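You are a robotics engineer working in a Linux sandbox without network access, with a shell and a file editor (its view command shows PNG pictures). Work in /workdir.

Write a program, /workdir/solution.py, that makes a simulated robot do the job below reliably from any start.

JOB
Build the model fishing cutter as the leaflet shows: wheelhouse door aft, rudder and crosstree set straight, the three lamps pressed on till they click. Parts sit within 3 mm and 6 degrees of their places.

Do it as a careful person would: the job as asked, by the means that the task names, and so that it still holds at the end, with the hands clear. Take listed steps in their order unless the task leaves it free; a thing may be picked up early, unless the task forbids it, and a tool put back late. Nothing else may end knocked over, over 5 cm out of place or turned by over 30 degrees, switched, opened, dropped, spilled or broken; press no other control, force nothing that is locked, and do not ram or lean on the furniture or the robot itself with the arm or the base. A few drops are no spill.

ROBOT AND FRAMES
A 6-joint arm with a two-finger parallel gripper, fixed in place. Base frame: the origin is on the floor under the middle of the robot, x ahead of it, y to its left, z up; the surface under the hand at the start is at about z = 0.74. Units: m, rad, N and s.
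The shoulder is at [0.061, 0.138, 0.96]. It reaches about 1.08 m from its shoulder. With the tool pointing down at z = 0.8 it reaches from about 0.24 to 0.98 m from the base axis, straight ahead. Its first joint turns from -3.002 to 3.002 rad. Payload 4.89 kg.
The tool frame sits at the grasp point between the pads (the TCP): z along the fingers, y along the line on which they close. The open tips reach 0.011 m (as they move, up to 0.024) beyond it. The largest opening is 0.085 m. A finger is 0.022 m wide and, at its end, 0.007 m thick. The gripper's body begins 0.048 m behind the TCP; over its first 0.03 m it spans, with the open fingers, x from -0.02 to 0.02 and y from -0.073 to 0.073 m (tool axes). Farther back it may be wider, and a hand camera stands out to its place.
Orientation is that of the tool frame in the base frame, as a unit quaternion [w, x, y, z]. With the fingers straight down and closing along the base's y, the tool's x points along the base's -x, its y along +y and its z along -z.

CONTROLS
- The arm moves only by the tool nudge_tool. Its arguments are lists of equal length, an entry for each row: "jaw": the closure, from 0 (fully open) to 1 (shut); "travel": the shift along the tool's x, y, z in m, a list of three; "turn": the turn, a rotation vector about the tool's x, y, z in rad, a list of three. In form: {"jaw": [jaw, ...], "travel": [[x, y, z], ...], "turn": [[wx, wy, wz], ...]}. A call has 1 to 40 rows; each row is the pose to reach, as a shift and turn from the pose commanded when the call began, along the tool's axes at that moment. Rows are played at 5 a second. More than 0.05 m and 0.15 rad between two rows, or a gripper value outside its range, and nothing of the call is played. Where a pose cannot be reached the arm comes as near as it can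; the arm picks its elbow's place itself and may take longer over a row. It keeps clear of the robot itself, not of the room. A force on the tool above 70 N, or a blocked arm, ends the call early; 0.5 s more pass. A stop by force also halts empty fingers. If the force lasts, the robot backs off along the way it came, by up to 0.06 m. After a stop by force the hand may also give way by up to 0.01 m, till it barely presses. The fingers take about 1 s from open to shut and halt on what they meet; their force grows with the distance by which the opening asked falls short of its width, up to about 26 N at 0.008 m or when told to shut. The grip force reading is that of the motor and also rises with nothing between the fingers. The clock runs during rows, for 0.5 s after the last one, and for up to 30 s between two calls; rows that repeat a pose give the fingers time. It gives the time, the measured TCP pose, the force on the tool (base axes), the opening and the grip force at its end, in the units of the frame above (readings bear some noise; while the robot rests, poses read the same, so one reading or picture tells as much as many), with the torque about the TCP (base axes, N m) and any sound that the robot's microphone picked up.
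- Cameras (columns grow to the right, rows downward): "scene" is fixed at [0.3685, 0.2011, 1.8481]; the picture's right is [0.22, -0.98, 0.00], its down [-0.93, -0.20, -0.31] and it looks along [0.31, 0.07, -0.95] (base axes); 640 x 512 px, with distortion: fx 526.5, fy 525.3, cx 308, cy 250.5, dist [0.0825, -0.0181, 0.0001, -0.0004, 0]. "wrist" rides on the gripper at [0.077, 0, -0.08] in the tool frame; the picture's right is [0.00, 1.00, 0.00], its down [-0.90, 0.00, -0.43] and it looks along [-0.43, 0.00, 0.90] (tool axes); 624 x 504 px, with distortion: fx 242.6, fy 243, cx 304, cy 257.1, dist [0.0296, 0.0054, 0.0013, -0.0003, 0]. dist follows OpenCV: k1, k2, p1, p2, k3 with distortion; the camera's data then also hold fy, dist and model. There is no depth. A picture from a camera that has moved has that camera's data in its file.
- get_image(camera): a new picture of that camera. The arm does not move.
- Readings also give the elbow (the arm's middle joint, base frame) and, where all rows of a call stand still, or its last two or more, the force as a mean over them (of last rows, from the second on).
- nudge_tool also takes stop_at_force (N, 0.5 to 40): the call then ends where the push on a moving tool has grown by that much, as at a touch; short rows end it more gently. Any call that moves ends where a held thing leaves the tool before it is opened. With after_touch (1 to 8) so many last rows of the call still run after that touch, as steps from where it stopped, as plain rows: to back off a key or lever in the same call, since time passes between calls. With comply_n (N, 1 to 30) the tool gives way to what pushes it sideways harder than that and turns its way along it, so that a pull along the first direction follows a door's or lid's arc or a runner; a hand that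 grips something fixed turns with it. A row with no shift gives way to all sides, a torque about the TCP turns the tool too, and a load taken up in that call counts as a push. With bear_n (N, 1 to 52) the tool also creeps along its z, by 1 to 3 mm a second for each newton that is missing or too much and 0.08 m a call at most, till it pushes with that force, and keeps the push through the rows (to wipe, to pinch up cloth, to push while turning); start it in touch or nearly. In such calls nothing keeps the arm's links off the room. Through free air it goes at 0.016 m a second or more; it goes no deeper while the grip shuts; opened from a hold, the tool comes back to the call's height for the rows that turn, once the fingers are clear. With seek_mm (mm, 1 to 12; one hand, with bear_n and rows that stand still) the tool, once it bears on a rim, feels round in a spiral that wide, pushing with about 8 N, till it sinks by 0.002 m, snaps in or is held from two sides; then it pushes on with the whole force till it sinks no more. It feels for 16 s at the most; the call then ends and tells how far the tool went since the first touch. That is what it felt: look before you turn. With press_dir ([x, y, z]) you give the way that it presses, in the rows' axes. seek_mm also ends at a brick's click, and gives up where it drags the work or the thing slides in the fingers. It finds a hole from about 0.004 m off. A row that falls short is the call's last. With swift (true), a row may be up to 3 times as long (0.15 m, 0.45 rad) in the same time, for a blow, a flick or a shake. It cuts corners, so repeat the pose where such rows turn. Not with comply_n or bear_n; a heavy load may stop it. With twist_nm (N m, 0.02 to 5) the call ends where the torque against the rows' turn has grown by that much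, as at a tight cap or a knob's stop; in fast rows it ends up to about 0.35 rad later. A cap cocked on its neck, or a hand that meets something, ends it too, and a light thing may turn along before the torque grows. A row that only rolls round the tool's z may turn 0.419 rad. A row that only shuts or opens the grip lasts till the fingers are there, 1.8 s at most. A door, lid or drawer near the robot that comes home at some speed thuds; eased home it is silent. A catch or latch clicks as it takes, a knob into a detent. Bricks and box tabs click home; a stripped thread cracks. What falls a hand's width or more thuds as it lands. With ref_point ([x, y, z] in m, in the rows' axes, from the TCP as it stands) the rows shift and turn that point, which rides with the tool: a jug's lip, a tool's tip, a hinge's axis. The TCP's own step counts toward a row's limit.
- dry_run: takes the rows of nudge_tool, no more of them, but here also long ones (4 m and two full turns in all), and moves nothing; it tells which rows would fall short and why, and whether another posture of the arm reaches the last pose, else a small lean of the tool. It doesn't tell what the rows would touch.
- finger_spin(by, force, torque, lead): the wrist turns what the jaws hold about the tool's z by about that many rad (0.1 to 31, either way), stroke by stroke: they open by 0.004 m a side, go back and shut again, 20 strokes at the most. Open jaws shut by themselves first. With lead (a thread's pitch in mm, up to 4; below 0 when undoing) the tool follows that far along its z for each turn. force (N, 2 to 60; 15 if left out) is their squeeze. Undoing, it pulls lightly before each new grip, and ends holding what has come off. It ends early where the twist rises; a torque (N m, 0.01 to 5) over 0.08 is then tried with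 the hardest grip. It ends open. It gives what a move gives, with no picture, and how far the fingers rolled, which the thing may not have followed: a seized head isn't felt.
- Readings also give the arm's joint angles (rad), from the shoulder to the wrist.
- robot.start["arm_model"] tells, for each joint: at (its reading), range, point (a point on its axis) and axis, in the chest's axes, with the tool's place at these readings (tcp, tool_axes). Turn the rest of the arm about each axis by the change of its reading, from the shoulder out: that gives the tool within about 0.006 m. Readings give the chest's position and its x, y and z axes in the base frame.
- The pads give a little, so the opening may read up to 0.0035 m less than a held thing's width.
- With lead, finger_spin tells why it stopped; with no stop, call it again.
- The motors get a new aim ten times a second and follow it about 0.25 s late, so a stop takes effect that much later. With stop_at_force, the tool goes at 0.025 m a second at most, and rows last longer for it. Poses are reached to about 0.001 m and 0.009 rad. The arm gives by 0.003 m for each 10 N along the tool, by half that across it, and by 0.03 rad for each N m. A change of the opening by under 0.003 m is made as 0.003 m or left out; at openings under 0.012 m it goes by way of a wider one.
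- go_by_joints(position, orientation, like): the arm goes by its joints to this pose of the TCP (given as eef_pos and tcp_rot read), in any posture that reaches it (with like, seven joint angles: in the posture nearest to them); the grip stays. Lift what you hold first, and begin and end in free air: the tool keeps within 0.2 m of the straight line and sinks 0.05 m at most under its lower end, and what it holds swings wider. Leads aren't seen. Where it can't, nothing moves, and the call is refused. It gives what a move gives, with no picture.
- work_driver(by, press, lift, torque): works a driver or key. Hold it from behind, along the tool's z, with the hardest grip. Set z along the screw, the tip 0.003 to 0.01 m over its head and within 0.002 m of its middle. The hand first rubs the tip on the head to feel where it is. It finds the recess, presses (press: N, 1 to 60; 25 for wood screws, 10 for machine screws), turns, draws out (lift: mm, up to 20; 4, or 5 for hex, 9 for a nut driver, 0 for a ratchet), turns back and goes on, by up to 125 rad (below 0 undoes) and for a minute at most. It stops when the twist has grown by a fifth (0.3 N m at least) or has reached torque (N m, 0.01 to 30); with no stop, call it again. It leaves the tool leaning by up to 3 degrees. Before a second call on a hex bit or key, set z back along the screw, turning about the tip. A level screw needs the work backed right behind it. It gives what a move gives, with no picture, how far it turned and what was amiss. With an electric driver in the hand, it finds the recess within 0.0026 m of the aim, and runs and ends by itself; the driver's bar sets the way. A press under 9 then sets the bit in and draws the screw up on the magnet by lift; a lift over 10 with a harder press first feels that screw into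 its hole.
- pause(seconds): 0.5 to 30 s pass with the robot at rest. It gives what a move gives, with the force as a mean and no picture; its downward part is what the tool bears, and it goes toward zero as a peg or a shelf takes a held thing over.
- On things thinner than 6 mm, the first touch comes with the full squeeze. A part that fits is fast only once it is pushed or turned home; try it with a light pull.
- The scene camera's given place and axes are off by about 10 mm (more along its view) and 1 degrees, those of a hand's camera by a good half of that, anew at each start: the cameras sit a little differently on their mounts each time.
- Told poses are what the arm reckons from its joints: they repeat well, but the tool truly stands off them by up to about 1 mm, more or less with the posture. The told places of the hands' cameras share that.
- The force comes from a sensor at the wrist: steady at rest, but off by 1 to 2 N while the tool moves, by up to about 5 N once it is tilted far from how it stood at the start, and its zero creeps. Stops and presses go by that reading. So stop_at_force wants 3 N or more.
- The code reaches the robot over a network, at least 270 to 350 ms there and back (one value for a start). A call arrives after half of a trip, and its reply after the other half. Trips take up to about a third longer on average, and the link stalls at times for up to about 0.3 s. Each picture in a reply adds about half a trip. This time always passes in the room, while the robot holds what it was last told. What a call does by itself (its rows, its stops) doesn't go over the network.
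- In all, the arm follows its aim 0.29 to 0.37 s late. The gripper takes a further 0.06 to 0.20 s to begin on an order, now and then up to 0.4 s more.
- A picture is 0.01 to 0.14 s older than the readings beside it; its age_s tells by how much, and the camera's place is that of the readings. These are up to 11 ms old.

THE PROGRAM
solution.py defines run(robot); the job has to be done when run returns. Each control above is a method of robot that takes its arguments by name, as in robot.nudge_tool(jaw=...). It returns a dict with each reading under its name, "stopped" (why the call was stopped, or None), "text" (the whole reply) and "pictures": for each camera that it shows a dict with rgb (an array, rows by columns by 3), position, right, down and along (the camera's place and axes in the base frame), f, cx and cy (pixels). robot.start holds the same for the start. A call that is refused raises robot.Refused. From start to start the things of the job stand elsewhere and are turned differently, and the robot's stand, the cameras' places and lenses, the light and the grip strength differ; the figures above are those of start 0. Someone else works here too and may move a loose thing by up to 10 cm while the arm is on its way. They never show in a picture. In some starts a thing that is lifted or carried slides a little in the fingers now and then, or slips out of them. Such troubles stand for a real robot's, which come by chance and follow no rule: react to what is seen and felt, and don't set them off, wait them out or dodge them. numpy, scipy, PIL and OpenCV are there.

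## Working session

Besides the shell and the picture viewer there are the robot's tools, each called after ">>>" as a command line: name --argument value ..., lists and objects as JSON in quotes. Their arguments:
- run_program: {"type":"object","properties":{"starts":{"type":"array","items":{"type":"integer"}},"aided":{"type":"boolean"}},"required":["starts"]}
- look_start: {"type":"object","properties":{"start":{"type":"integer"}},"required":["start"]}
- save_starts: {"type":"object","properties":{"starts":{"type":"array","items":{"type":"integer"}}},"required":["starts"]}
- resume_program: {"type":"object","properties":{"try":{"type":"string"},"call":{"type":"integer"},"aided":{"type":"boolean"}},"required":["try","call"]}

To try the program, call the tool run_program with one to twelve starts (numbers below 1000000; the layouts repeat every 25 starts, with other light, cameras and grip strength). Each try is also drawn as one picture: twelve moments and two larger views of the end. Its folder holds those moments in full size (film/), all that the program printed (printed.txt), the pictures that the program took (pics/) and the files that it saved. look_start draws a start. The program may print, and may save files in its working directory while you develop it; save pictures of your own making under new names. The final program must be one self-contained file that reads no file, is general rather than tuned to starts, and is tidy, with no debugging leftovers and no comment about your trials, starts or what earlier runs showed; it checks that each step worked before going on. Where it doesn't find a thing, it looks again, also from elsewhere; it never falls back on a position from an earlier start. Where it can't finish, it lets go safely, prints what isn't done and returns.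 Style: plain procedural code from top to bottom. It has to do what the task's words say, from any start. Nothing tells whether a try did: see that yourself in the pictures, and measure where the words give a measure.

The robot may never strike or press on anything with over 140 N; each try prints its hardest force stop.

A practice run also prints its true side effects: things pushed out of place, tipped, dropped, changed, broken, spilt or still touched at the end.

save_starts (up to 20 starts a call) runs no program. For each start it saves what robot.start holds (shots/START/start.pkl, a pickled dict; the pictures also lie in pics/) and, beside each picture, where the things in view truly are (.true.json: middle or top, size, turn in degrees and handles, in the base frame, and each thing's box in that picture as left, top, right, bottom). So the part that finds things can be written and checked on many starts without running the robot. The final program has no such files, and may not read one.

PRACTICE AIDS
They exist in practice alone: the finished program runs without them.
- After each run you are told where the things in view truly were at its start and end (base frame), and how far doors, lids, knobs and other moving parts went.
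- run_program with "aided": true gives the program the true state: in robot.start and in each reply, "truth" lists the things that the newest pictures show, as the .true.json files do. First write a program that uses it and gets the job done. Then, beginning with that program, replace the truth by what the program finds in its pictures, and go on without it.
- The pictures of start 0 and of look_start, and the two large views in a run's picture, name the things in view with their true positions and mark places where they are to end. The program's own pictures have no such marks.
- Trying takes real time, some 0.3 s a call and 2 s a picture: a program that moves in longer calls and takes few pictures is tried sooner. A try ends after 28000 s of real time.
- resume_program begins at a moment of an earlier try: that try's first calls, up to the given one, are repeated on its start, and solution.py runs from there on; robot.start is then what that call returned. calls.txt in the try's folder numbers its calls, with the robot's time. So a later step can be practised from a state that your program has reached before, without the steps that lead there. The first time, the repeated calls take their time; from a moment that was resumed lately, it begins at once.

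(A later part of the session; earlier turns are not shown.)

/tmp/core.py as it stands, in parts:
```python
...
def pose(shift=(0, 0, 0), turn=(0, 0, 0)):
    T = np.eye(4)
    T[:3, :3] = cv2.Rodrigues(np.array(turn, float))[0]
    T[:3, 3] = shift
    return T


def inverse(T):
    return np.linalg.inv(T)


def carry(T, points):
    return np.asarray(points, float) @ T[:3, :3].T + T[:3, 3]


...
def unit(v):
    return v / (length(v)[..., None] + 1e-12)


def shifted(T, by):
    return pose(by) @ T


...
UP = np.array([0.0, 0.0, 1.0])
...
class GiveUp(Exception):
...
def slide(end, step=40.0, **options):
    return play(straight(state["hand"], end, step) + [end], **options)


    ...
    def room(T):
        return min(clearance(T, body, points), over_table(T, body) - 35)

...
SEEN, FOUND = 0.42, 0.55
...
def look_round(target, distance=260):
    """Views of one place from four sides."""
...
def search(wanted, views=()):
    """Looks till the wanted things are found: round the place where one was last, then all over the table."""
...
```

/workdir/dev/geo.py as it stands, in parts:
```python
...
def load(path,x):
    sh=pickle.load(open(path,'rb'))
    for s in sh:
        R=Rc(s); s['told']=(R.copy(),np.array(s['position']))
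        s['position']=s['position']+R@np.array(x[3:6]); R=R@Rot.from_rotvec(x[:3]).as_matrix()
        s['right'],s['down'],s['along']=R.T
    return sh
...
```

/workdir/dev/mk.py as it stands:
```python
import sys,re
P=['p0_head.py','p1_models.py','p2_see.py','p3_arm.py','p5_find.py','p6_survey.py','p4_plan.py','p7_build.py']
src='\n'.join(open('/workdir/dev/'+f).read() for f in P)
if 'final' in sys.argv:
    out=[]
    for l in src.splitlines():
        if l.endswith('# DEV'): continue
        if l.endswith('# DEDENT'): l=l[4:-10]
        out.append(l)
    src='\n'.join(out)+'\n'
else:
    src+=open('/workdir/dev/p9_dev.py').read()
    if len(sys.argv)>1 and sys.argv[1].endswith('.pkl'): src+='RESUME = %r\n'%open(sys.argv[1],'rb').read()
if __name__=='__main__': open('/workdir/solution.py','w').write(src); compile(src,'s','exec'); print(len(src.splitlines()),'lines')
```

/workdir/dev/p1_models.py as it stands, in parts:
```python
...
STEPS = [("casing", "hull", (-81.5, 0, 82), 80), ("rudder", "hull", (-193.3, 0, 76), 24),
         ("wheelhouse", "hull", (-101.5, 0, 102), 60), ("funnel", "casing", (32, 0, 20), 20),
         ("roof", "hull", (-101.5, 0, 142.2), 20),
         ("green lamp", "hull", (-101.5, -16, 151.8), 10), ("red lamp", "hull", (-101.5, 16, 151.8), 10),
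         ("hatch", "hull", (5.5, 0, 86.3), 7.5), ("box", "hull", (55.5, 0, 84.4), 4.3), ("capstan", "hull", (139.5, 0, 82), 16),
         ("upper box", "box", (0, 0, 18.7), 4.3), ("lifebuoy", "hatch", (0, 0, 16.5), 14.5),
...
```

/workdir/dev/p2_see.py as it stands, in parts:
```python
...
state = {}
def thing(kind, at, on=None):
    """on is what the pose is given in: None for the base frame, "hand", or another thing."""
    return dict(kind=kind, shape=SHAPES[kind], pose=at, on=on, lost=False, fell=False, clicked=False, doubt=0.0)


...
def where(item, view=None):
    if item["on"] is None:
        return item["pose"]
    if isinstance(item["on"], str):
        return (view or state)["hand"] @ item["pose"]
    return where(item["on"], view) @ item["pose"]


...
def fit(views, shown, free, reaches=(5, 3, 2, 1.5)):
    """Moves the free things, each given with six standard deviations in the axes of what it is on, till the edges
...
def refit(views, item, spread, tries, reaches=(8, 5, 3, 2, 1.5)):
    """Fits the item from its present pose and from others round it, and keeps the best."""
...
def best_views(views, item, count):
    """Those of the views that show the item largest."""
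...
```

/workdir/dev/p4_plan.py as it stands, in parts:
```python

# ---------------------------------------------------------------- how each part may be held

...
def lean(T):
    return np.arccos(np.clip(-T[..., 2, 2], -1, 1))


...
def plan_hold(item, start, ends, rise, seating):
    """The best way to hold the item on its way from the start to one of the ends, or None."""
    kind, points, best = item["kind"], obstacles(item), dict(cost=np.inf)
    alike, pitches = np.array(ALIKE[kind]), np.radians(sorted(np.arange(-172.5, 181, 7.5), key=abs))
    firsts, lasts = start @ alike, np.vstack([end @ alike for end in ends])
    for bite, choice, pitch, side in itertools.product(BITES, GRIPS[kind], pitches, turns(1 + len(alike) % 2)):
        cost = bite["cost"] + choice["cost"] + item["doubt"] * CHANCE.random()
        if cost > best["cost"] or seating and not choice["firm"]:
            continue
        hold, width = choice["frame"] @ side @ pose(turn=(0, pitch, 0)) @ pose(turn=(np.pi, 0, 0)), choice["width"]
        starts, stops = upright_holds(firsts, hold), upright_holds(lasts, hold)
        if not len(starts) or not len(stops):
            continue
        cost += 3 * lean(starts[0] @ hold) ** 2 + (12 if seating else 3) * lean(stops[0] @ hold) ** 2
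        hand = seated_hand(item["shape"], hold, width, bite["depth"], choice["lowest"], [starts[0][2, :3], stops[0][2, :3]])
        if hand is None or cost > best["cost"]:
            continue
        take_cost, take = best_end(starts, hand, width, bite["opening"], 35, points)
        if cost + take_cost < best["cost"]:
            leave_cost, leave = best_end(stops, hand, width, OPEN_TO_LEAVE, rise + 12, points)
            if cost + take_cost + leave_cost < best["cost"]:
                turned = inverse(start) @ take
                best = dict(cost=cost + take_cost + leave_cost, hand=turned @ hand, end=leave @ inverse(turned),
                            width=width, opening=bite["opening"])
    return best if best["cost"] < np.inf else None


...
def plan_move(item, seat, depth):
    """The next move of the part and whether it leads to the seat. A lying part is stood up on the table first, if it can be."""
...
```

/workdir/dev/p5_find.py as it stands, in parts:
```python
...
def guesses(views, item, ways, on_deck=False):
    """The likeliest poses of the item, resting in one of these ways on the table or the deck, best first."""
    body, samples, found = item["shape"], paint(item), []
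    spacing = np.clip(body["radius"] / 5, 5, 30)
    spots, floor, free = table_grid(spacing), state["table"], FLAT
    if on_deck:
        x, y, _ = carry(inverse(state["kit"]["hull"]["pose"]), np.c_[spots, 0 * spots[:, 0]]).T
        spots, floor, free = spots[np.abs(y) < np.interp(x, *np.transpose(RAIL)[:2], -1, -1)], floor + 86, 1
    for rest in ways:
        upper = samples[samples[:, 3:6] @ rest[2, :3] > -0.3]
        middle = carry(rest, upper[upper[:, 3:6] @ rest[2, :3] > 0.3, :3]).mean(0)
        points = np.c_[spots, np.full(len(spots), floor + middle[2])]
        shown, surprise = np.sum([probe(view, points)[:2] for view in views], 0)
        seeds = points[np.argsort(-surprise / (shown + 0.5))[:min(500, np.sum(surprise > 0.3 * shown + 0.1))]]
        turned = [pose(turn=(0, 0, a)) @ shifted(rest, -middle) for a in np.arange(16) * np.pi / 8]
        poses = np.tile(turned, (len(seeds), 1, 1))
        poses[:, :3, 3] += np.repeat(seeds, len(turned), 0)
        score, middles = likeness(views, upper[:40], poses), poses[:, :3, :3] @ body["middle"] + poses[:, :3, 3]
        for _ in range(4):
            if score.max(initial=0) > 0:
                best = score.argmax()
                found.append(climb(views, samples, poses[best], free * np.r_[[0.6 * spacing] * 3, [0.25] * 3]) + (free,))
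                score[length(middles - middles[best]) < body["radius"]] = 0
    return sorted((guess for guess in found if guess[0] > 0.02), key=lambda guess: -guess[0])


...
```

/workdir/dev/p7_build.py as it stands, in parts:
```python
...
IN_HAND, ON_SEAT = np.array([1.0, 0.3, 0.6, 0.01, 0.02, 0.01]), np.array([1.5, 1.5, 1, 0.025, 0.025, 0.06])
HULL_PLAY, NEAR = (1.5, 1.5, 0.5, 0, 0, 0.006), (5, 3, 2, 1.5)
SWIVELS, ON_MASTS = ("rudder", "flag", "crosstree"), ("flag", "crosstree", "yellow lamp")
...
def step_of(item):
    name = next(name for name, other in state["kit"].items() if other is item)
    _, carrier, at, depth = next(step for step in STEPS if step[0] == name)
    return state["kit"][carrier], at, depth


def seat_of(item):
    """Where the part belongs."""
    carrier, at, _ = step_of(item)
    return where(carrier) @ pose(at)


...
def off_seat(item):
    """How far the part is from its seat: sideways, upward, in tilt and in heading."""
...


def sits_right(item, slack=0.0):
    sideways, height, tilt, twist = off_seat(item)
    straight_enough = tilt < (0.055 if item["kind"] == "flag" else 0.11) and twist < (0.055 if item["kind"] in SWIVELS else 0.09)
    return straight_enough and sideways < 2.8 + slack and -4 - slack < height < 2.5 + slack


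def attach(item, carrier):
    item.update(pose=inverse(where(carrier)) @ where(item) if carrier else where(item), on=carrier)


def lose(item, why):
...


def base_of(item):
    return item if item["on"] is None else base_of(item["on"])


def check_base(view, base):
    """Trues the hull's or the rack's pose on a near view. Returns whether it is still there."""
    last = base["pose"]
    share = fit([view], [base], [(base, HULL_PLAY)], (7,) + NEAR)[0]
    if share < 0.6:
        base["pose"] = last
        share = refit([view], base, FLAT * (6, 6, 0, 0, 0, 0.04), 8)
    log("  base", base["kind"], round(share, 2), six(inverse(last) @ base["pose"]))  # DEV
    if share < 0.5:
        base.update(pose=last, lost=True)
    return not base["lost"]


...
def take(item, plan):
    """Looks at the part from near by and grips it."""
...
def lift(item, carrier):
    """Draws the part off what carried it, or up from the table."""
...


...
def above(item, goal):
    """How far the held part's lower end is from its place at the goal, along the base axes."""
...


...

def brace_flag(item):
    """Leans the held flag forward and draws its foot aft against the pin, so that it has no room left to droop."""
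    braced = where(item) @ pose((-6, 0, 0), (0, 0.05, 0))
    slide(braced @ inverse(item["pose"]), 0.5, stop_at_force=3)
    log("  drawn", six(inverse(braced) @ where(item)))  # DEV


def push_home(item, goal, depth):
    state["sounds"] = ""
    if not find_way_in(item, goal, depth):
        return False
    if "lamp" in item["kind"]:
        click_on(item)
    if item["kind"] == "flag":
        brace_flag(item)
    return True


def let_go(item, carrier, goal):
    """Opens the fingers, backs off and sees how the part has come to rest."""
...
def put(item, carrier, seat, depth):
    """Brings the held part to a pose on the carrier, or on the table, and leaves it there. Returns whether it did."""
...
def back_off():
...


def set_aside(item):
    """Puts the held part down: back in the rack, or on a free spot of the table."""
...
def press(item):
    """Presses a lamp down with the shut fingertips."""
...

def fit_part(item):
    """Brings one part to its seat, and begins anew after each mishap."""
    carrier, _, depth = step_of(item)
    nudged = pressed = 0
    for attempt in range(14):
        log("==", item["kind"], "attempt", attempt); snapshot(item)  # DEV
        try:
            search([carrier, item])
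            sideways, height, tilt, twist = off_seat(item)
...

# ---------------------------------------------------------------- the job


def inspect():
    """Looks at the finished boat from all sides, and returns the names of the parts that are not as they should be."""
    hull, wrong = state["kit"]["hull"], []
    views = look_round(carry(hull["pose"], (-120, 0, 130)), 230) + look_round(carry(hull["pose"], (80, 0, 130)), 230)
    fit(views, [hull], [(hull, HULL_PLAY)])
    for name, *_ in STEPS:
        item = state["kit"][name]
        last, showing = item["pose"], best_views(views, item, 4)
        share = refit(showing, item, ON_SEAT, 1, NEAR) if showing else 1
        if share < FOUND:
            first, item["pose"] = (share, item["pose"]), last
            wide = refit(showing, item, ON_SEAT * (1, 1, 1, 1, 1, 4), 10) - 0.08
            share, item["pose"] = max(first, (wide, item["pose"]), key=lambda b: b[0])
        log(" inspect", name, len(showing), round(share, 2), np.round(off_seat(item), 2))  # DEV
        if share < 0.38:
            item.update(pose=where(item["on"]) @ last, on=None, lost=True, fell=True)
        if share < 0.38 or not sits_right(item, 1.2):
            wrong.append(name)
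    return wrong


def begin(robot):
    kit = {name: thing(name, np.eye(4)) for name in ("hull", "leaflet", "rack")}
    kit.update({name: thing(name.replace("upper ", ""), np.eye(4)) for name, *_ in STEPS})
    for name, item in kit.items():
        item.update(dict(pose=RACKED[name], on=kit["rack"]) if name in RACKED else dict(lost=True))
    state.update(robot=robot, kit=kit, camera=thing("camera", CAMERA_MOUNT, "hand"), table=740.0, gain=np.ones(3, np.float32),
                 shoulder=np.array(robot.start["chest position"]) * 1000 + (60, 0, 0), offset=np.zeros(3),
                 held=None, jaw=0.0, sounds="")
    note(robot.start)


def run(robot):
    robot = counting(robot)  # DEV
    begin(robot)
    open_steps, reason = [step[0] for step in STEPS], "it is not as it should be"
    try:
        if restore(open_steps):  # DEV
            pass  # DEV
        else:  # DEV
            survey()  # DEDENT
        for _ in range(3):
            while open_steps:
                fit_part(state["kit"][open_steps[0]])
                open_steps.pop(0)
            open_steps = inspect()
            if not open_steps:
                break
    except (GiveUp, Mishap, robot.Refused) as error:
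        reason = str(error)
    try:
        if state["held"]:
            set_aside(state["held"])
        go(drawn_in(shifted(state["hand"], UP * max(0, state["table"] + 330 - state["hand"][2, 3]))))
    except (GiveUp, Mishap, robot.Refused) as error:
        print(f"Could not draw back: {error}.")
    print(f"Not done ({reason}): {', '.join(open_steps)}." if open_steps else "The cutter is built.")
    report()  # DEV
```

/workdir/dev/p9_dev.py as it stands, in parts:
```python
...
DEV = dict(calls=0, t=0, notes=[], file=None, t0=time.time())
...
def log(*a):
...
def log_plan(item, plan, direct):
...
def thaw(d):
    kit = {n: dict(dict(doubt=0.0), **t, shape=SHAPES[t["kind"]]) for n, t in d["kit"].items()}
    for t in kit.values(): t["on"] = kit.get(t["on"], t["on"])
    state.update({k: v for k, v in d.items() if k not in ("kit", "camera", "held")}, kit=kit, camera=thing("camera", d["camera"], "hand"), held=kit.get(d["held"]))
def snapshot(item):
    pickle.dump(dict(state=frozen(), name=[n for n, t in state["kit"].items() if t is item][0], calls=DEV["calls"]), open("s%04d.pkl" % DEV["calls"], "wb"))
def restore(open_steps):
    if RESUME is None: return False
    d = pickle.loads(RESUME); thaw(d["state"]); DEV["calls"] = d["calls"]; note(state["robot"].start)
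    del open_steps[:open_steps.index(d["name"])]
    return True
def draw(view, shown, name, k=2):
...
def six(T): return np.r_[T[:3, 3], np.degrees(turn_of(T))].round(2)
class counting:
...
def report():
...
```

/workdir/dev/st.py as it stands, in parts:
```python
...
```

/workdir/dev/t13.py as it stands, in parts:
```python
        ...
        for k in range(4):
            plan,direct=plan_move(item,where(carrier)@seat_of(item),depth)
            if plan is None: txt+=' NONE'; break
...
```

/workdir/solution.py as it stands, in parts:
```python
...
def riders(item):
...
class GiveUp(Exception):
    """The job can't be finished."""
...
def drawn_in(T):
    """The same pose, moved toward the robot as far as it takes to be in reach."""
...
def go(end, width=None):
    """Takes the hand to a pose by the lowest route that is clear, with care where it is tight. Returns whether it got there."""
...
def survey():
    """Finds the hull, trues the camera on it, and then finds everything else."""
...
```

```bash
cd /workdir/dev; python - <<'E'
def sub(f,a,b,n=1):
    s=open(f).read(); assert s.count(a)>=1,(f,a); open(f,'w').write(s.replace(a,b) if n==0 else s.replace(a,b,n))
def between(f,a,b,new):
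    s=open(f).read(); i=s.index(a); j=s.index(b,i) if b else len(s); open(f,'w').write(s[:i]+new+s[j:])
F='p7_build.py'
between(F,'def sits_right','def attach','''def sits_right(item, slack=0.0):
    """What can swivel is set straighter than it has to be, unless that was tried twice."""
    sideways, height, tilt, twist = off_seat(item)
    angle = 0.055 + 0.015 * min(item["nudged"], 2) if item["kind"] in SWIVELS else 0.1
    straight_enough = twist < angle and tilt < (angle if item["kind"] == "flag" else 0.11)
    return straight_enough and sideways < 2.8 + slack and -4 - slack < height < 2.5 + slack


''')
between(F,'def brace_flag','def push_home','''def brace_flag(item):
    """Leans the held flag forward and draws its foot aft against the pin, so that it has no room left to droop."""
    slide(where(item) @ pose(turn=(0, 0.05, 0)) @ inverse(item["pose"]))
    before = where(item)  # DEV
    slide(shifted(state["hand"], -6 * unit(where(item)[:3, 0] * (1, 1, 0))), 0.5, stop_at_force=3)
    log("  drawn", six(inverse(before) @ where(item)))  # DEV


''')
between(F,'def fit_part','# ------------------------------------------------------------'+'---- the job','''def nudge(item):
    """Grips a part that is on its seat but not right, sets it straight and pushes it home. Returns whether there was room."""
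    carrier, _, depth = step_of(item)
    plan = plan_hold(item, where(item), [seat_of(item)], 0, True)
    log_plan(item, plan, "nudge")  # DEV
    if plan:
        seat = inverse(where(carrier)) @ plan["end"]
        take(item, plan)
        item["nudged"] += 1
        goal = where(carrier) @ seat
        slide(shifted(goal, UP * max(above(item, goal)[2], 1)) @ inverse(item["pose"]), 2, stop_at_force=10)
        push_home(item, goal, depth)
        let_go(item, carrier, goal)
    return bool(plan)


def move(item):
    """Takes the part to its seat, or to a spot on the table from which it can be taken there."""
    carrier, _, depth = step_of(item)
    plan, direct = plan_move(item, seat_of(item), depth)
    log_plan(item, plan, direct)  # DEV
    if plan is None:
        lose(item, f"there is no room to grip the {item['kind']}")
    seat, stood_on = inverse(where(carrier)) @ plan["end"], item["on"]
    take(item, plan)
    lift(item, stood_on)
    if not (put(item, carrier, seat, depth) if direct else put(item, None, plan["end"], 0)):
        set_aside(item)


def fit_part(item):
    """Brings one part to its seat, and begins anew after each mishap. Returns whether it got there."""
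    carrier, _, depth = step_of(item)
    pushes = 0
    for attempt in range(10):
        log("==", item["kind"], "attempt", attempt); snapshot(item)  # DEV
        try:
            search([carrier, item])
            sideways, height, tilt, twist = off_seat(item)
            log("  off seat", np.round([sideways, height, tilt, twist], 2), item["clicked"])  # DEV
            if not (sideways < 4 and tilt < 0.2 and -4 < height < depth - 1):
                move(item)
                continue
            attach(item, carrier)
            if "lamp" in item["kind"]:
                if item["clicked"] or pushes > 1 and height < 1.5:
                    return True
                press(item)
            elif sits_right(item):
                return True
            elif pushes > 1 and height > 2.5:
                move(item)
            elif not nudge(item):
                return sits_right(item, 1.2)
            pushes += 1
        except Mishap as mishap:
            log("!! mishap:", mishap)  # DEV
            item["doubt"] += 0.5
            back_off()
    return False


''')
between(F,'def inspect','def begin','''def inspect():
    """Looks at the boat from all sides, and returns the names of the parts that are not as they should be."""
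    hull, wrong = state["kit"]["hull"], []
    views = look_round(carry(hull["pose"], (-120, 0, 130)), 230) + look_round(carry(hull["pose"], (80, 0, 130)), 230)
    fit(views, [hull], [(hull, HULL_PLAY)])
    for name, *_ in STEPS:
        item = state["kit"][name]
        if base_of(item) is hull:
            last, showing = item["pose"], best_views(views, item, 4)
            share = refit(showing, item, ON_SEAT, 1, NEAR) if showing else 1
            if share < FOUND:
                first, item["pose"] = (share, item["pose"]), last
                wide = refit(showing, item, ON_SEAT * (1, 1, 1, 1, 1, 4), 10) - 0.08
                share, item["pose"] = max(first, (wide, item["pose"]), key=lambda b: b[0])
            log(" inspect", name, len(showing), round(share, 2), np.round(off_seat(item), 2))  # DEV
            if share < 0.38:
                item.update(pose=where(item["on"]) @ last, on=None, lost=True, fell=True)
        if base_of(item) is not hull or not sits_right(item, 1.2):
            wrong.append(name)
    return wrong


''')
sub(F,'''            while open_steps:
                fit_part(state["kit"][open_steps[0]])
                open_steps.pop(0)
''','''            while open_steps and fit_part(state["kit"][open_steps[0]]):
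                open_steps.pop(0)
''')
sub(F,'for _ in range(3):\n            while','for _ in range(4):\n            while')
sub('p2_see.py','clicked=False, doubt=0.0)','clicked=False, nudged=0, doubt=0.0)')
sub('p9_dev.py','dict(dict(doubt=0.0), **t','dict(dict(doubt=0.0, nudged=0), **t')
sub('p4_plan.py','''bite["opening"], 35, points)''','''bite["opening"], 35 * bool(rise), points)''')
sub('p4_plan.py','''OPEN_TO_LEAVE, rise + 12, points)''','''OPEN_TO_LEAVE, rise + 12 * bool(rise), points)''')
sub('t13.py','where(carrier)@seat_of(item)','seat_of(item)',0)
E
cat > t26.py <<'E'
exec(open('h.py').read())
for r in sys.argv[1:]:
    thaw(pickle.load(open('/workdir/runs/%s/end.pkl'%r,'rb')))
    K=state['kit']
    for n in ('crosstree','yellow lamp'): attach(K[n],K['hull'])
    out=[]
    for name,*_ in STEPS:
        it=K[name]; keep_=it['pose']
        res=[]
        for tw in ((0.2,-0.2,0.8,-0.8) if name in SWIVELS else (0,)):
            it['pose']=keep_@pose(turn=(0,0,tw))
            p=plan_hold(it,where(it),[seat_of(it)],0,True)
            res.append('-' if p is None else '%d/%.1f'%(np.degrees(lean(where(it)@p['hand'])),p['cost']))
        it['pose']=keep_; out.append(name+' '+','.join(res))
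    print(r,' | '.join(out),flush=True)
E
python t26.py 012_start1 012_start5 012_start10
```

```text
012_start1 casing - | rudder 62/18.3,-,54/18.8,- | wheelhouse - | funnel 7/0.6 | roof 8/1.3 | green lamp 0/0.3 | red lamp 0/0.2 | hatch 1/3.3 | box - | capstan 15/2.5 | upper box 21/4.8 | lifebuoy 0/2.3 | mizzen mast 58/17.9 | main mast - | flag 2/1.0,2/1.1,2/1.1,2/1.0 | crosstree 0/0.5,0/0.7,0/0.4,0/0.6 | yellow lamp 0/0.9
012_start5 casing - | rudder 62/18.7,62/18.4,54/18.7,- | wheelhouse - | funnel 7/0.5 | roof 7/1.2 | green lamp 0/0.3 | red lamp 1/0.2 | hatch 0/2.8 | box - | capstan 15/2.8 | upper box 20/8.7 | lifebuoy 7/3.0 | mizzen mast 58/18.2 | main mast - | flag 3/0.8,3/1.0,3/0.8,3/1.2 | crosstree 1/0.4,1/0.6,1/0.4,1/0.6 | yellow lamp 0/0.6
012_start10 casing - | rudder 63/18.6,63/18.3,54/18.7,- | wheelhouse - | funnel 7/0.5 | roof 7/1.2 | green lamp 0/0.3 | red lamp 1/0.2 | hatch 1/2.9 | box - | capstan 15/3.0 | upper box 21/4.6 | lifebuoy 7/3.1 | mizzen mast 58/18.1 | main mast - | flag 4/0.8,4/1.1,4/0.8,4/1.1 | crosstree 0/0.4,0/0.6,0/0.4,0/0.6 | yellow lamp 0/0.7
```

```bash
cd /workdir/dev; python - <<'E'
def sub(f,a,b,n=1):
    s=open(f).read(); assert s.count(a)>=1,(f,a); open(f,'w').write(s.replace(a,b) if n==0 else s.replace(a,b,n))
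def between(f,a,b,new):
    s=open(f).read(); i=s.index(a); j=s.index(b,i) if b else len(s); open(f,'w').write(s[:i]+new+s[j:])
F='p7_build.py'
sub(F,'''                return sits_right(item, 1.2)
''','''                break
''')
sub(F,'''            back_off()
    return False


''','''            back_off()
    return is_aboard(item)


''')
sub(F,'''def check_base''','''def is_aboard(item):
    return base_of(item) is state["kit"]["hull"]


def check_base''')
between(F,'def inspect','def begin','''def inspect():
    """Looks at the boat from all sides, and trues the poses of the parts on it."""
    hull = state["kit"]["hull"]
    views = look_round(carry(hull["pose"], (-120, 0, 130)), 230) + look_round(carry(hull["pose"], (80, 0, 130)), 230)
    fit(views, [hull], [(hull, HULL_PLAY)])
    for item in riders(hull):
        last, showing = item["pose"], best_views(views, item, 4)
        share = refit(showing, item, ON_SEAT, 1, NEAR) if showing else 1
        if share < FOUND:
            first, item["pose"] = (share, item["pose"]), last
            wide = refit(showing, item, ON_SEAT * (1, 1, 1, 1, 1, 4), 10) - 0.08
            share, item["pose"] = max(first, (wide, item["pose"]), key=lambda b: b[0])
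        log(" inspect", item["kind"], len(showing), round(share, 2), np.round(off_seat(item), 2))  # DEV
        if share < 0.38:
            item.update(pose=where(item["on"]) @ last, on=None, lost=True, fell=True)


def not_right(names):
    parts = ((name, state["kit"][name]) for name in names)
    return [name for name, item in parts
            if not (is_aboard(item) and sits_right(item, 1.2) and (item["clicked"] or "lamp" not in name))]


def build(names):
    """Fits these parts in their order, then looks the boat over and mends what is amiss."""
    for _ in range(3):
        for name in not_right(names):
            if not fit_part(state["kit"][name]):
                break
        inspect()
        if not not_right(names):
            return
    if not all(is_aboard(state["kit"][name]) for name in names):
        raise GiveUp("a part would not go in its place")


''')
between(F,'def run',None,'''def run(robot):
    robot = counting(robot)  # DEV
    begin(robot)
    names, reason = [step[0] for step in STEPS], "not as it should be"
    try:
        if restore():  # DEV
            pass  # DEV
        else:  # DEV
            survey()  # DEDENT
        # The mizzen's boom bars the way to the rudder, so all that is below the masts is checked before they go up.
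        if not is_aboard(state["kit"]["mizzen mast"]):  # DEV
            build(names[:names.index("mizzen mast")])  # DEDENT
        build(names)
    except (GiveUp, Mishap, robot.Refused) as error:
        reason = str(error)
    try:
        if state["held"]:
            set_aside(state["held"])
        go(drawn_in(shifted(state["hand"], UP * max(0, state["table"] + 330 - state["hand"][2, 3]))))
    except (GiveUp, Mishap, robot.Refused) as error:
        print(f"Could not draw back: {error}.")
    print(f"Not done ({reason}): {', '.join(not_right(names))}." if not_right(names) else "The cutter is built.")
    report()  # DEV
''')
sub('p9_dev.py','def restore(open_steps):','def restore():')
sub('p9_dev.py','''    del open_steps[:open_steps.index(d["name"])]
''','')
sub(F,'''def base_of(item):
    return item if item["on"] is None else base_of(item["on"])''','''def base_of(item):
    return base_of(item["on"]) if isinstance(item["on"], dict) else item''')
E
python mk.py; python -m pyflakes ../solution.py 2>/dev/null | head; sed -n '/^def fit_part/,/^# ----/p' p7_build.py
```

```text
1634 lines
def fit_part(item):
    """Brings one part to its seat, and begins anew after each mishap. Returns whether it got there."""
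    carrier, _, depth = step_of(item)
    pushes = 0
    for attempt in range(10):
        log("==", item["kind"], "attempt", attempt); snapshot(item)  # DEV
        try:
            search([carrier, item])
            sideways, height, tilt, twist = off_seat(item)
            log("  off seat", np.round([sideways, height, tilt, twist], 2), item["clicked"])  # DEV
            if not (sideways < 4 and tilt < 0.2 and -4 < height < depth - 1):
                move(item)
                continue
            attach(item, carrier)
            if "lamp" in item["kind"]:
                if item["clicked"] or pushes > 1 and height < 1.5:
                    return True
                press(item)
            elif sits_right(item):
                return True
            elif pushes > 1 and height > 2.5:
                move(item)
            elif not nudge(item):
                break
            pushes += 1
        except Mishap as mishap:
            log("!! mishap:", mishap)  # DEV
            item["doubt"] += 0.5
            back_off()
    return is_aboard(item)


# ---------------------------------------------------------------- the job
```

>>> run_program --starts '[27,29,31,32,34,36]' --aided true

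```text
start 27: the program ran to its end; ended at 1262 s after 382 calls; force stops 0; side effects: none; picture: runs/014_start27/film.png
truly, at the start (base frame, m): cutter hull middle [0.477, -0.639, 0.821], turned -31.0 degrees; engine casing middle [0.089, -0.861, 0.76], turned 150.0 degrees; wheelhouse middle [0.229, -0.621, 0.76], turned 91.0 degrees; wheelhouse roof middle [0.281, -0.772, 0.744], turned 141.0 degrees; funnel middle [0.319, -0.688, 0.764], turned 54.0 degrees; fish hatch middle [0.133, -0.974, 0.755], turned -137.0 degrees; lifebuoy middle [0.495, -0.299, 0.745], turned 164.0 degrees; fish box middle [0.249, -0.903, 0.751], turned -126.0 degrees; fish box middle [0.267, -0.482, 0.751], turned -152.0 degrees; capstan middle [0.463, -0.855, 0.752], turned 0.0 degrees; main mast middle [0.719, -0.589, 0.822], turned -159.0 degrees; crosstree middle [0.192, -0.832, 0.744], turned -64.0 degrees; mizzen mast middle [0.73, -0.523, 0.82], turned -159.0 degrees; danish flag middle [0.695, -0.477, 0.782], turned -159.0 degrees; rudder middle [0.676, -0.423, 0.792], turned -159.0 degrees; red side lamp middle [0.552, -0.327, 0.747], turned -19.0 degrees
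truly, at the end (base frame, m): cutter hull middle [0.477, -0.639, 0.821], turned -31.0 degrees; engine casing middle [0.408, -0.597, 0.842], turned -31.0 degrees; wheelhouse middle [0.391, -0.587, 0.862], turned -32.0 degrees; wheelhouse roof middle [0.39, -0.587, 0.886], turned 149.0 degrees; funnel middle [0.435, -0.613, 0.866], turned 72.0 degrees; fish hatch middle [0.483, -0.643, 0.842], turned 149.0 degrees; lifebuoy middle [0.484, -0.643, 0.848], turned 149.0 degrees; fish box middle [0.525, -0.669, 0.853], turned -32.0 degrees; fish box middle [0.525, -0.669, 0.835], turned -32.0 degrees; capstan middle [0.597, -0.711, 0.834], turned 6.0 degrees; main mast middle [0.56, -0.689, 0.892], turned -166.0 degrees; crosstree middle [0.56, -0.689, 0.931], turned -31.0 degrees; mizzen mast middle [0.316, -0.542, 0.89], turned -31.0 degrees; danish flag middle [0.326, -0.548, 0.956], turned -31.0 degrees; rudder middle [0.295, -0.529, 0.798], turned -32.0 degrees; red side lamp middle [0.399, -0.574, 0.904], turned 103.0 degrees
The cutter is built.

calls 382 sim 1262 real 1788

start 29: the program ran to its end; ended at 1251 s after 361 calls; force stops 0; side effects: none; picture: runs/014_start29/film.png
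truly, at the start (base frame, m): cutter hull middle [0.523, -0.58, 0.821], turned 29.0 degrees; engine casing middle [0.349, -0.833, 0.76], turned -29.0 degrees; wheelhouse middle [0.239, -0.772, 0.76], turned -165.0 degrees; wheelhouse roof middle [0.097, -0.851, 0.744], turned 171.0 degrees; funnel middle [0.55, -0.201, 0.764], turned 69.0 degrees; fish hatch middle [0.178, -0.572, 0.755], turned -52.0 degrees; lifebuoy middle [0.518, -0.374, 0.745], turned 133.0 degrees; fish box middle [0.412, -0.439, 0.751], turned 46.0 degrees; fish box middle [0.358, -0.526, 0.751], turned 140.0 degrees; capstan middle [0.389, -0.364, 0.752], turned 16.0 degrees; main mast middle [0.817, -0.35, 0.822], turned -135.0 degrees; crosstree middle [0.094, -0.695, 0.744], turned -131.0 degrees; mizzen mast middle [0.8, -0.285, 0.82], turned -135.0 degrees; danish flag middle [0.75, -0.257, 0.782], turned -135.0 degrees; rudder middle [0.711, -0.215, 0.792], turned -135.0 degrees; red side lamp middle [0.788, -0.178, 0.747], turned -63.0 degrees
truly, at the end (base frame, m): cutter hull middle [0.523, -0.58, 0.821], turned 29.0 degrees; engine casing middle [0.452, -0.619, 0.842], turned 29.0 degrees; wheelhouse middle [0.435, -0.629, 0.862], turned 29.0 degrees; wheelhouse roof middle [0.435, -0.629, 0.886], turned -150.0 degrees; funnel middle [0.481, -0.603, 0.866], turned -8.0 degrees; fish hatch middle [0.529, -0.577, 0.842], turned -151.0 degrees; lifebuoy middle [0.528, -0.577, 0.848], turned 88.0 degrees; fish box middle [0.573, -0.553, 0.853], turned -151.0 degrees; capstan middle [0.645, -0.512, 0.834], turned 7.0 degrees; main mast middle [0.607, -0.533, 0.892], turned -168.0 degrees; crosstree middle [0.607, -0.533, 0.931], turned 27.0 degrees; mizzen mast middle [0.359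, -0.671, 0.89], turned 29.0 degrees; danish flag middle [0.369, -0.665, 0.956], turned 28.0 degrees; rudder middle [0.337, -0.684, 0.798], turned 30.0 degrees; red side lamp middle [0.427, -0.615, 0.904], turned 111.0 degrees; green side lamp middle [0.442, -0.643, 0.904], turned -137.0 degrees
The cutter is built.

calls 361 sim 1251 real 1893

start 31: the program ran to its end; ended at 1525 s after 434 calls; force stops 0; side effects: none; picture: runs/014_start31/film.png
truly, at the start (base frame, m): cutter hull middle [0.396, -0.691, 0.821], turned -139.0 degrees; engine casing middle [0.243, -0.977, 0.76], turned 132.0 degrees; wheelhouse middle [0.055, -0.708, 0.76], turned -54.0 degrees; wheelhouse roof middle [0.106, -0.916, 0.744], turned 146.0 degrees; funnel middle [0.215, -0.689, 0.764], turned -147.0 degrees; fish hatch middle [0.127, -0.785, 0.755], turned 29.0 degrees; lifebuoy middle [0.306, -0.553, 0.745], turned 131.0 degrees; fish box middle [0.459, -0.799, 0.751], turned 64.0 degrees; fish box middle [0.038, -1.001, 0.751], turned 33.0 degrees; capstan middle [0.371, -0.908, 0.752], turned 31.0 degrees; main mast middle [0.668, -0.541, 0.822], turned -128.0 degrees; crosstree middle [-0.033, -0.825, 0.744], turned -123.0 degrees; mizzen mast middle [0.644, -0.479, 0.82], turned -128.0 degrees; danish flag middle [0.591, -0.457, 0.782], turned -128.0 degrees; rudder middle [0.547, -0.42, 0.792], turned -128.0 degrees; red side lamp middle [0.515, -0.778, 0.747], turned -7.0 degrees
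truly, at the end (base frame, m): cutter hull middle [0.396, -0.691, 0.821], turned -139.0 degrees; engine casing middle [0.456, -0.639, 0.842], turned -139.0 degrees; wheelhouse middle [0.471, -0.625, 0.862], turned -139.0 degrees; wheelhouse roof middle [0.472, -0.625, 0.886], turned -139.0 degrees; funnel middle [0.432, -0.659, 0.866], turned -177.0 degrees; fish hatch middle [0.391, -0.695, 0.842], turned 41.0 degrees; lifebuoy middle [0.392, -0.696, 0.848], turned 116.0 degrees; fish box middle [0.354, -0.729, 0.835], turned -138.0 degrees; fish box middle [0.355, -0.729, 0.853], turned 42.0 degrees; capstan middle [0.29, -0.784, 0.834], turned 130.0 degrees; main mast middle [0.323, -0.755, 0.892], turned -155.0 degrees; crosstree middle [0.323, -0.755, 0.931], turned -139.0 degrees; mizzen mast middle [0.537, -0.568, 0.89], turned -139.0 degrees; danish flag middle [0.529, -0.576, 0.956], turned -141.0 degrees; rudder middle [0.556, -0.551, 0.798], turned -138.0 degrees; green side lamp middle [0.461, -0.613, 0.904], turned 97.0 degrees
The cutter is built.
402 !! mishap: there is no room to grip the box
calls 434 sim 1524 real 2178

start 32: the program ran to its end; ended at 1131 s after 346 calls; force stops 0; side effects: none; picture: runs/014_start32/film.png
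truly, at the start (base frame, m): cutter hull middle [0.446, -0.641, 0.821], turned -138.0 degrees; engine casing middle [0.314, -0.904, 0.76], turned 64.0 degrees; wheelhouse middle [0.228, -0.835, 0.76], turned -48.0 degrees; wheelhouse roof middle [0.145, -0.757, 0.744], turned -28.0 degrees; funnel middle [0.259, -0.553, 0.764], turned 94.0 degrees; fish hatch middle [-0.017, -0.896, 0.755], turned -149.0 degrees; lifebuoy middle [0.506, -0.767, 0.745], turned 125.0 degrees; fish box middle [0.054, -0.804, 0.751], turned -44.0 degrees; fish box middle [0.133, -0.864, 0.751], turned 16.0 degrees; capstan middle [0.393, -0.389, 0.752], turned -111.0 degrees; main mast middle [0.76, -0.509, 0.822], turned -136.0 degrees; crosstree middle [0.198, -0.944, 0.744], turned 101.0 degrees; mizzen mast middle [0.744, -0.445, 0.82], turned -136.0 degrees; danish flag middle [0.694, -0.416, 0.782], turned -136.0 degrees; rudder middle [0.656, -0.374, 0.792], turned -136.0 degrees; red side lamp middle [0.287, -0.464, 0.747], turned 27.0 degrees
truly, at the end (base frame, m): cutter hull middle [0.446, -0.641, 0.821], turned -138.0 degrees; engine casing middle [0.505, -0.588, 0.842], turned -138.0 degrees; wheelhouse middle [0.52, -0.574, 0.862], turned -138.0 degrees; wheelhouse roof middle [0.52, -0.573, 0.886], turned 43.0 degrees; funnel middle [0.481, -0.609, 0.866], turned 63.0 degrees; fish hatch middle [0.441, -0.646, 0.842], turned -138.0 degrees; lifebuoy middle [0.441, -0.646, 0.848], turned 131.0 degrees; fish box middle [0.404, -0.68, 0.853], turned 42.0 degrees; fish box middle [0.404, -0.68, 0.835], turned 42.0 degrees; capstan middle [0.342, -0.736, 0.834], turned -137.0 degrees; main mast middle [0.374, -0.706, 0.892], turned -168.0 degrees; crosstree middle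 [0.374, -0.706, 0.931], turned 42.0 degrees; mizzen mast middle [0.584, -0.515, 0.89], turned -138.0 degrees; danish flag middle [0.576, -0.523, 0.956], turned -138.0 degrees; rudder middle [0.603, -0.498, 0.798], turned -137.0 degrees; red side lamp middle [0.531, -0.586, 0.904], turned 102.0 degrees
The cutter is built.

calls 346 sim 1131 real 1522

start 34: the program ran to its end; ended at 1423 s after 411 calls; force stops 0; side effects: none; picture: runs/014_start34/film.png
truly, at the start (base frame, m): cutter hull middle [0.456, -0.619, 0.821], turned -135.0 degrees; engine casing middle [0.142, -0.818, 0.76], turned -153.0 degrees; wheelhouse middle [0.395, -0.854, 0.76], turned -71.0 degrees; wheelhouse roof middle [0.299, -0.894, 0.744], turned 132.0 degrees; funnel middle [0.331, -0.584, 0.764], turned -110.0 degrees; fish hatch middle [0.19, -0.905, 0.755], turned -47.0 degrees; lifebuoy middle [0.164, -0.608, 0.745], turned 146.0 degrees; fish box middle [0.103, -0.697, 0.751], turned 65.0 degrees; fish box middle [0.221, -0.741, 0.751], turned 75.0 degrees; capstan middle [0.511, -0.718, 0.752], turned -87.0 degrees; main mast middle [0.767, -0.406, 0.822], turned -146.0 degrees; crosstree middle [0.291, -0.789, 0.744], turned -155.0 degrees; mizzen mast middle [0.763, -0.34, 0.82], turned -146.0 degrees; danish flag middle [0.719, -0.302, 0.782], turned -146.0 degrees; rudder middle [0.689, -0.254, 0.792], turned -146.0 degrees; red side lamp middle [0.284, -0.563, 0.747], turned -160.0 degrees
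truly, at the end (base frame, m): cutter hull middle [0.456, -0.619, 0.821], turned -135.0 degrees; engine casing middle [0.513, -0.562, 0.842], turned -134.0 degrees; wheelhouse middle [0.528, -0.548, 0.862], turned -135.0 degrees; wheelhouse roof middle [0.528, -0.548, 0.886], turned 45.0 degrees; funnel middle [0.491, -0.585, 0.866], turned -146.0 degrees; fish hatch middle [0.451, -0.623, 0.842], turned 45.0 degrees; lifebuoy middle [0.452, -0.622, 0.848], turned 164.0 degrees; fish box middle [0.417, -0.659, 0.853], turned 46.0 degrees; fish box middle [0.417, -0.659, 0.835], turned 45.0 degrees; capstan middle [0.357, -0.718, 0.834], turned -157.0 degrees; main mast middle [0.388, -0.687, 0.892], turned -180.0 degrees; crosstree middle [0.388, -0.687, 0.931], turned 44.0 degrees; mizzen mast middle [0.589, -0.486, 0.89], turned -135.0 degrees; danish flag middle [0.58, -0.495, 0.956], turned -134.0 degrees; rudder middle [0.606, -0.468, 0.798], turned -134.0 degrees; red side lamp middle [0.538, -0.559, 0.904], turned 105.0 degrees
The cutter is built.

calls 411 sim 1422 real 2078

start 36: the program ran to its end; ended at 1256 s after 369 calls; force stops 0; side effects: none; picture: runs/014_start36/film.png
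truly, at the start (base frame, m): cutter hull middle [0.713, -0.132, 0.821], turned -90.0 degrees; engine casing middle [0.713, -0.476, 0.76], turned 34.0 degrees; wheelhouse middle [0.54, -0.253, 0.76], turned -28.0 degrees; wheelhouse roof middle [0.859, -0.339, 0.744], turned 68.0 degrees; funnel middle [0.48, -0.404, 0.764], turned -137.0 degrees; fish hatch middle [0.582, -0.351, 0.755], turned -123.0 degrees; lifebuoy middle [0.824, -0.074, 0.745], turned 170.0 degrees; fish box middle [0.568, -0.461, 0.751], turned 114.0 degrees; fish box middle [0.891, -0.129, 0.751], turned 158.0 degrees; capstan middle [0.558, 0.012, 0.752], turned -140.0 degrees; main mast middle [0.657, 0.21, 0.822], turned -73.0 degrees; crosstree middle [0.547, -0.592, 0.744], turned 161.0 degrees; mizzen mast middle [0.592, 0.226, 0.82], turned -73.0 degrees; danish flag middle [0.543, 0.195, 0.782], turned -73.0 degrees; rudder middle [0.488, 0.18, 0.792], turned -73.0 degrees; red side lamp middle [0.461, -0.293, 0.747], turned 27.0 degrees
truly, at the end (base frame, m): cutter hull middle [0.713, -0.132, 0.821], turned -90.0 degrees; engine casing middle [0.712, -0.052, 0.842], turned -90.0 degrees; wheelhouse middle [0.713, -0.032, 0.862], turned -90.0 degrees; wheelhouse roof middle [0.712, -0.032, 0.886], turned 90.0 degrees; funnel middle [0.712, -0.083, 0.866], turned -144.0 degrees; fish hatch middle [0.713, -0.138, 0.842], turned -90.0 degrees; lifebuoy middle [0.713, -0.137, 0.848], turned 96.0 degrees; fish box middle [0.714, -0.188, 0.853], turned 90.0 degrees; fish box middle [0.713, -0.188, 0.835], turned 90.0 degrees; capstan middle [0.713, -0.273, 0.834], turned -178.0 degrees; main mast middle [0.713, -0.229, 0.892], turned -107.0 degrees; crosstree middle [0.713,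 -0.229, 0.931], turned 90.0 degrees; mizzen mast middle [0.712, 0.055, 0.89], turned -90.0 degrees; rudder middle [0.712, 0.081, 0.798], turned -88.0 degrees; green side lamp middle [0.696, -0.032, 0.904], turned -115.0 degrees; masthead lamp middle [0.713, -0.229, 0.963], turned 115.0 degrees
The cutter is built.
24 !! mishap: the casing is not where it was
calls 369 sim 1255 real 1702
```

```bash
cd /workdir/dev; R="014_start27 014_start29 014_start31 014_start32 014_start34 014_start36"; python st.py $R | awk '/^[a-z]/{printf "\n%s: ",$0;next}{ $1=""; printf "%s  //",$0}' | sed 's/| H l-\?[01] |  \/\//./g'; echo; cat > t27.py <<'E'
exec(open('h.py').read())
for r in sys.argv[1:]:
    T={}
    for f in sorted(glob.glob('/workdir/runs/%s/v*.pkl'%r))[-8:]:
        d=pickle.load(open(f,'rb'))
        for u in d['truth'] or []: T[u['name']+('2' if u['name']=='fish box' and u['centre'][2]>0.845 else '')]=u
    h=T['cutter hull']; H=pose(np.array(h['centre'])*1000,(0,0,np.radians(h['yaw']))); out=[]
    for k in ('rudder','mizzen mast','danish flag','crosstree','masthead lamp','red side lamp','green side lamp','lifebuoy','fish box2'):
        if k in T: u=T[k]; out.append('%s %s y%d t%d'%(k[:7],carry(inverse(H),np.array(u['centre'])*1000).round().astype(int).tolist(),(u['yaw']-h['yaw']+90)%180-90,u['tilt']))
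    print(r,' | '.join(out))
E
python t27.py $R; python lv.py 014_start31 360 434 | cut -c1-140 | grep -v "inspect" | head -40;  python lv.py 014_start31 0 999 | grep "inspect box"
```

```text
casing:  . . . . . | !was .
rudder:  . . . . . .
wheelhouse:  . . . . . .
funnel:  . . . . . .
roof:  . . . . . .
green lamp:  | l1 | H l2 p11 p16* |  // | l-0 | H l2 p11 p16* |  // | l-1 | l0 | H l1 p11 p16* |  // | l0 | H l2 p11 p16* |  // | l-1 | l0 | H l10 s1 p11* |  // | l0 | l0 | H l2 p11 p16* |  //
red lamp:  | l0 | H l10 s2 p11 p16* |  // | l0 | l0 | H l1 p11 p16* |  // | l-0 | l0 | H l1 p11 p16* |  // | l-0 | H l2 p11 p16* |  // | l-0 | H l2 p11 p16* |  // | l-0 | H l10 s2 p11* |  //
hatch:  . . . | H l5 s-1 |  // | H l6 s-0 |  // .
box:  | l1 | H l-0 | . | H l-1 | . | l0 | H l-1 | | H l4 s0 | | !box |  // | H l-0 | . | H l-0 | . | H l-1 | .
capstan:  . | H l14 s-0 |  // . . . .
lifebuoy:  . . . . . | H l14 s-1 |  //
mizzen mast:  . | H l20 s-2 |  // . . | H l21 s-2 |  // .
main mast:  . . . . . .
flag:  | H l-1 | | l-2 |  // | H l-2 | l-1 |  // | H l-2 | | l-2 |  // | H l-2 |  // | H l-2 | | l-1 | | l-1 |  // | H l-2 |  //
crosstree:  . . . . . .
yellow lamp:  | l0 | H l1 p11 p16* |  // | l-1 | H l1 p11 p16* |  // | l-2 | H l2 p11 p16* |  // | l0 | l-0 | H l2 p11 p16* |  // | l0 | H l1 p11 p16* |  // | l0 | l0 | H l2 p11 p16* |  //
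014_start27 rudder [-213, 1, -23] y-1 t3 | mizzen  [-188, 0, 69] y0 t2 | danish  [-176, 0, 135] y0 t7 | crosstr [97, 0, 110] y0 t0 | red sid [-100, 16, 83] y-46 t0 | lifebuo [8, 0, 27] y0 t0 | fish bo [57, -1, 32] y-1 t0
014_start29 rudder [-213, -1, -23] y1 t3 | mizzen  [-188, 0, 69] y0 t2 | danish  [-176, 0, 135] y-1 t4 | crosstr [96, 0, 110] y-2 t0 | red sid [-101, 16, 83] y82 t0 | lifebuo [6, 0, 27] y59 t0 | fish bo [57, -1, 32] y0 t0
014_start31 rudder [-213, -1, -23] y1 t3 | mizzen  [-187, 0, 69] y0 t2 | danish  [-176, 0, 135] y-2 t4 | crosstr [97, 0, 110] y0 t0 | red sid [-100, 16, 83] y71 t0 | lifebuo [6, 1, 27] y75 t0 | fish bo [56, 2, 32] y1 t0
014_start32 rudder [-212, -1, -23] y1 t3 | mizzen  [-187, -1, 69] y0 t2 | danish  [-176, -1, 135] y0 t5 | crosstr [97, 0, 110] y0 t0 | red sid [-100, 16, 83] y60 t0 | lifebuo [7, 0, 27] y89 t0 | fish bo [57, 1, 32] y0 t0
014_start34 rudder [-213, -1, -23] y1 t3 | mizzen  [-188, 0, 69] y0 t2 | danish  [-175, 0, 135] y1 t7 | crosstr [96, 0, 110] y-1 t0 | red sid [-100, 16, 83] y60 t0 | lifebuo [5, -1, 27] y-61 t0 | fish bo [56, 1, 32] y1 t0
014_start36 rudder [-213, -1, -23] y2 t3 | mizzen  [-187, -1, 69] y0 t2 | danish  [-176, -2, 135] y3 t4 | crosstr [97, 0, 110] y0 t0 | red sid [-100, 15, 83] y60 t0 | lifebuo [5, 0, 27] y6 t0 | fish bo [56, 1, 32] y0 t0
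372 == flag attempt 0
372  off seat [0.87 -1.03 0.09 0.03] False
372  plan nudge ((0.98), 14, 'lean', ([7., 2.]), ([512.78, -588.96, 940.25, -8.15, -3.3 , -140.35])) cpu 1794
375  confirm flag 0.66 [0.49 -0.19 -0.12 -0.57 -0.12 -0.37]
379  play 13 {'saf': 4} [0.3 -0.5 9.1] [-0.4 -0.5 0.3] 14.1 stopped in row 8: F
379  lowered [-0.07 -0.73 -1.84]
381  play 13 {'saf': 3} [-1.6 -0.4 0.] [-1.5 -1.8 0.3] 14.1 stopped in row 13: F
381  drawn [-4.39 -0.71 -0.1 0.07 -0.15 0.11]
384  confirm flag 0.63 [-0.46 0.18 -0.92 0.02 -0.08 -1.61]
384 == flag attempt 1
384  off seat [0.49 -0.92 0. 0.03] False
402 == box attempt 0
402  off seat [4.92 0.22 0.03 0.03] False
402  plan True None cpu 1984
402 !! mishap: there is no room to grip the box
403 == box attempt 1
413  locate box 0.59 [351.27 -726.42 822.81 -0.96 -0.05 42.74]
413  off seat [2.25 -0.85 0.02 0.03] False
270  inspect box 4 0.51 [0.57 -0.42 0.02 0.02]
270  inspect box 4 0.87 [1.2 -0.54 0.03 0.]
372  inspect box 4 0.53 [0.31 -0.07 0.02 0.03]
372  inspect box 4 0.82 [0.47 -0.93 0.03 0.01]
402  inspect box 4 0.45 [4.92 0.22 0.03 0.03]
402  inspect box 4 0.72 [3.33 -0.2 0.02 0.01]
433  inspect box 4 0.59 [1.31 -1.86 0.05 0.02]
433  inspect box 4 0.76 [3.38 0.62 0.05 0.]
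```

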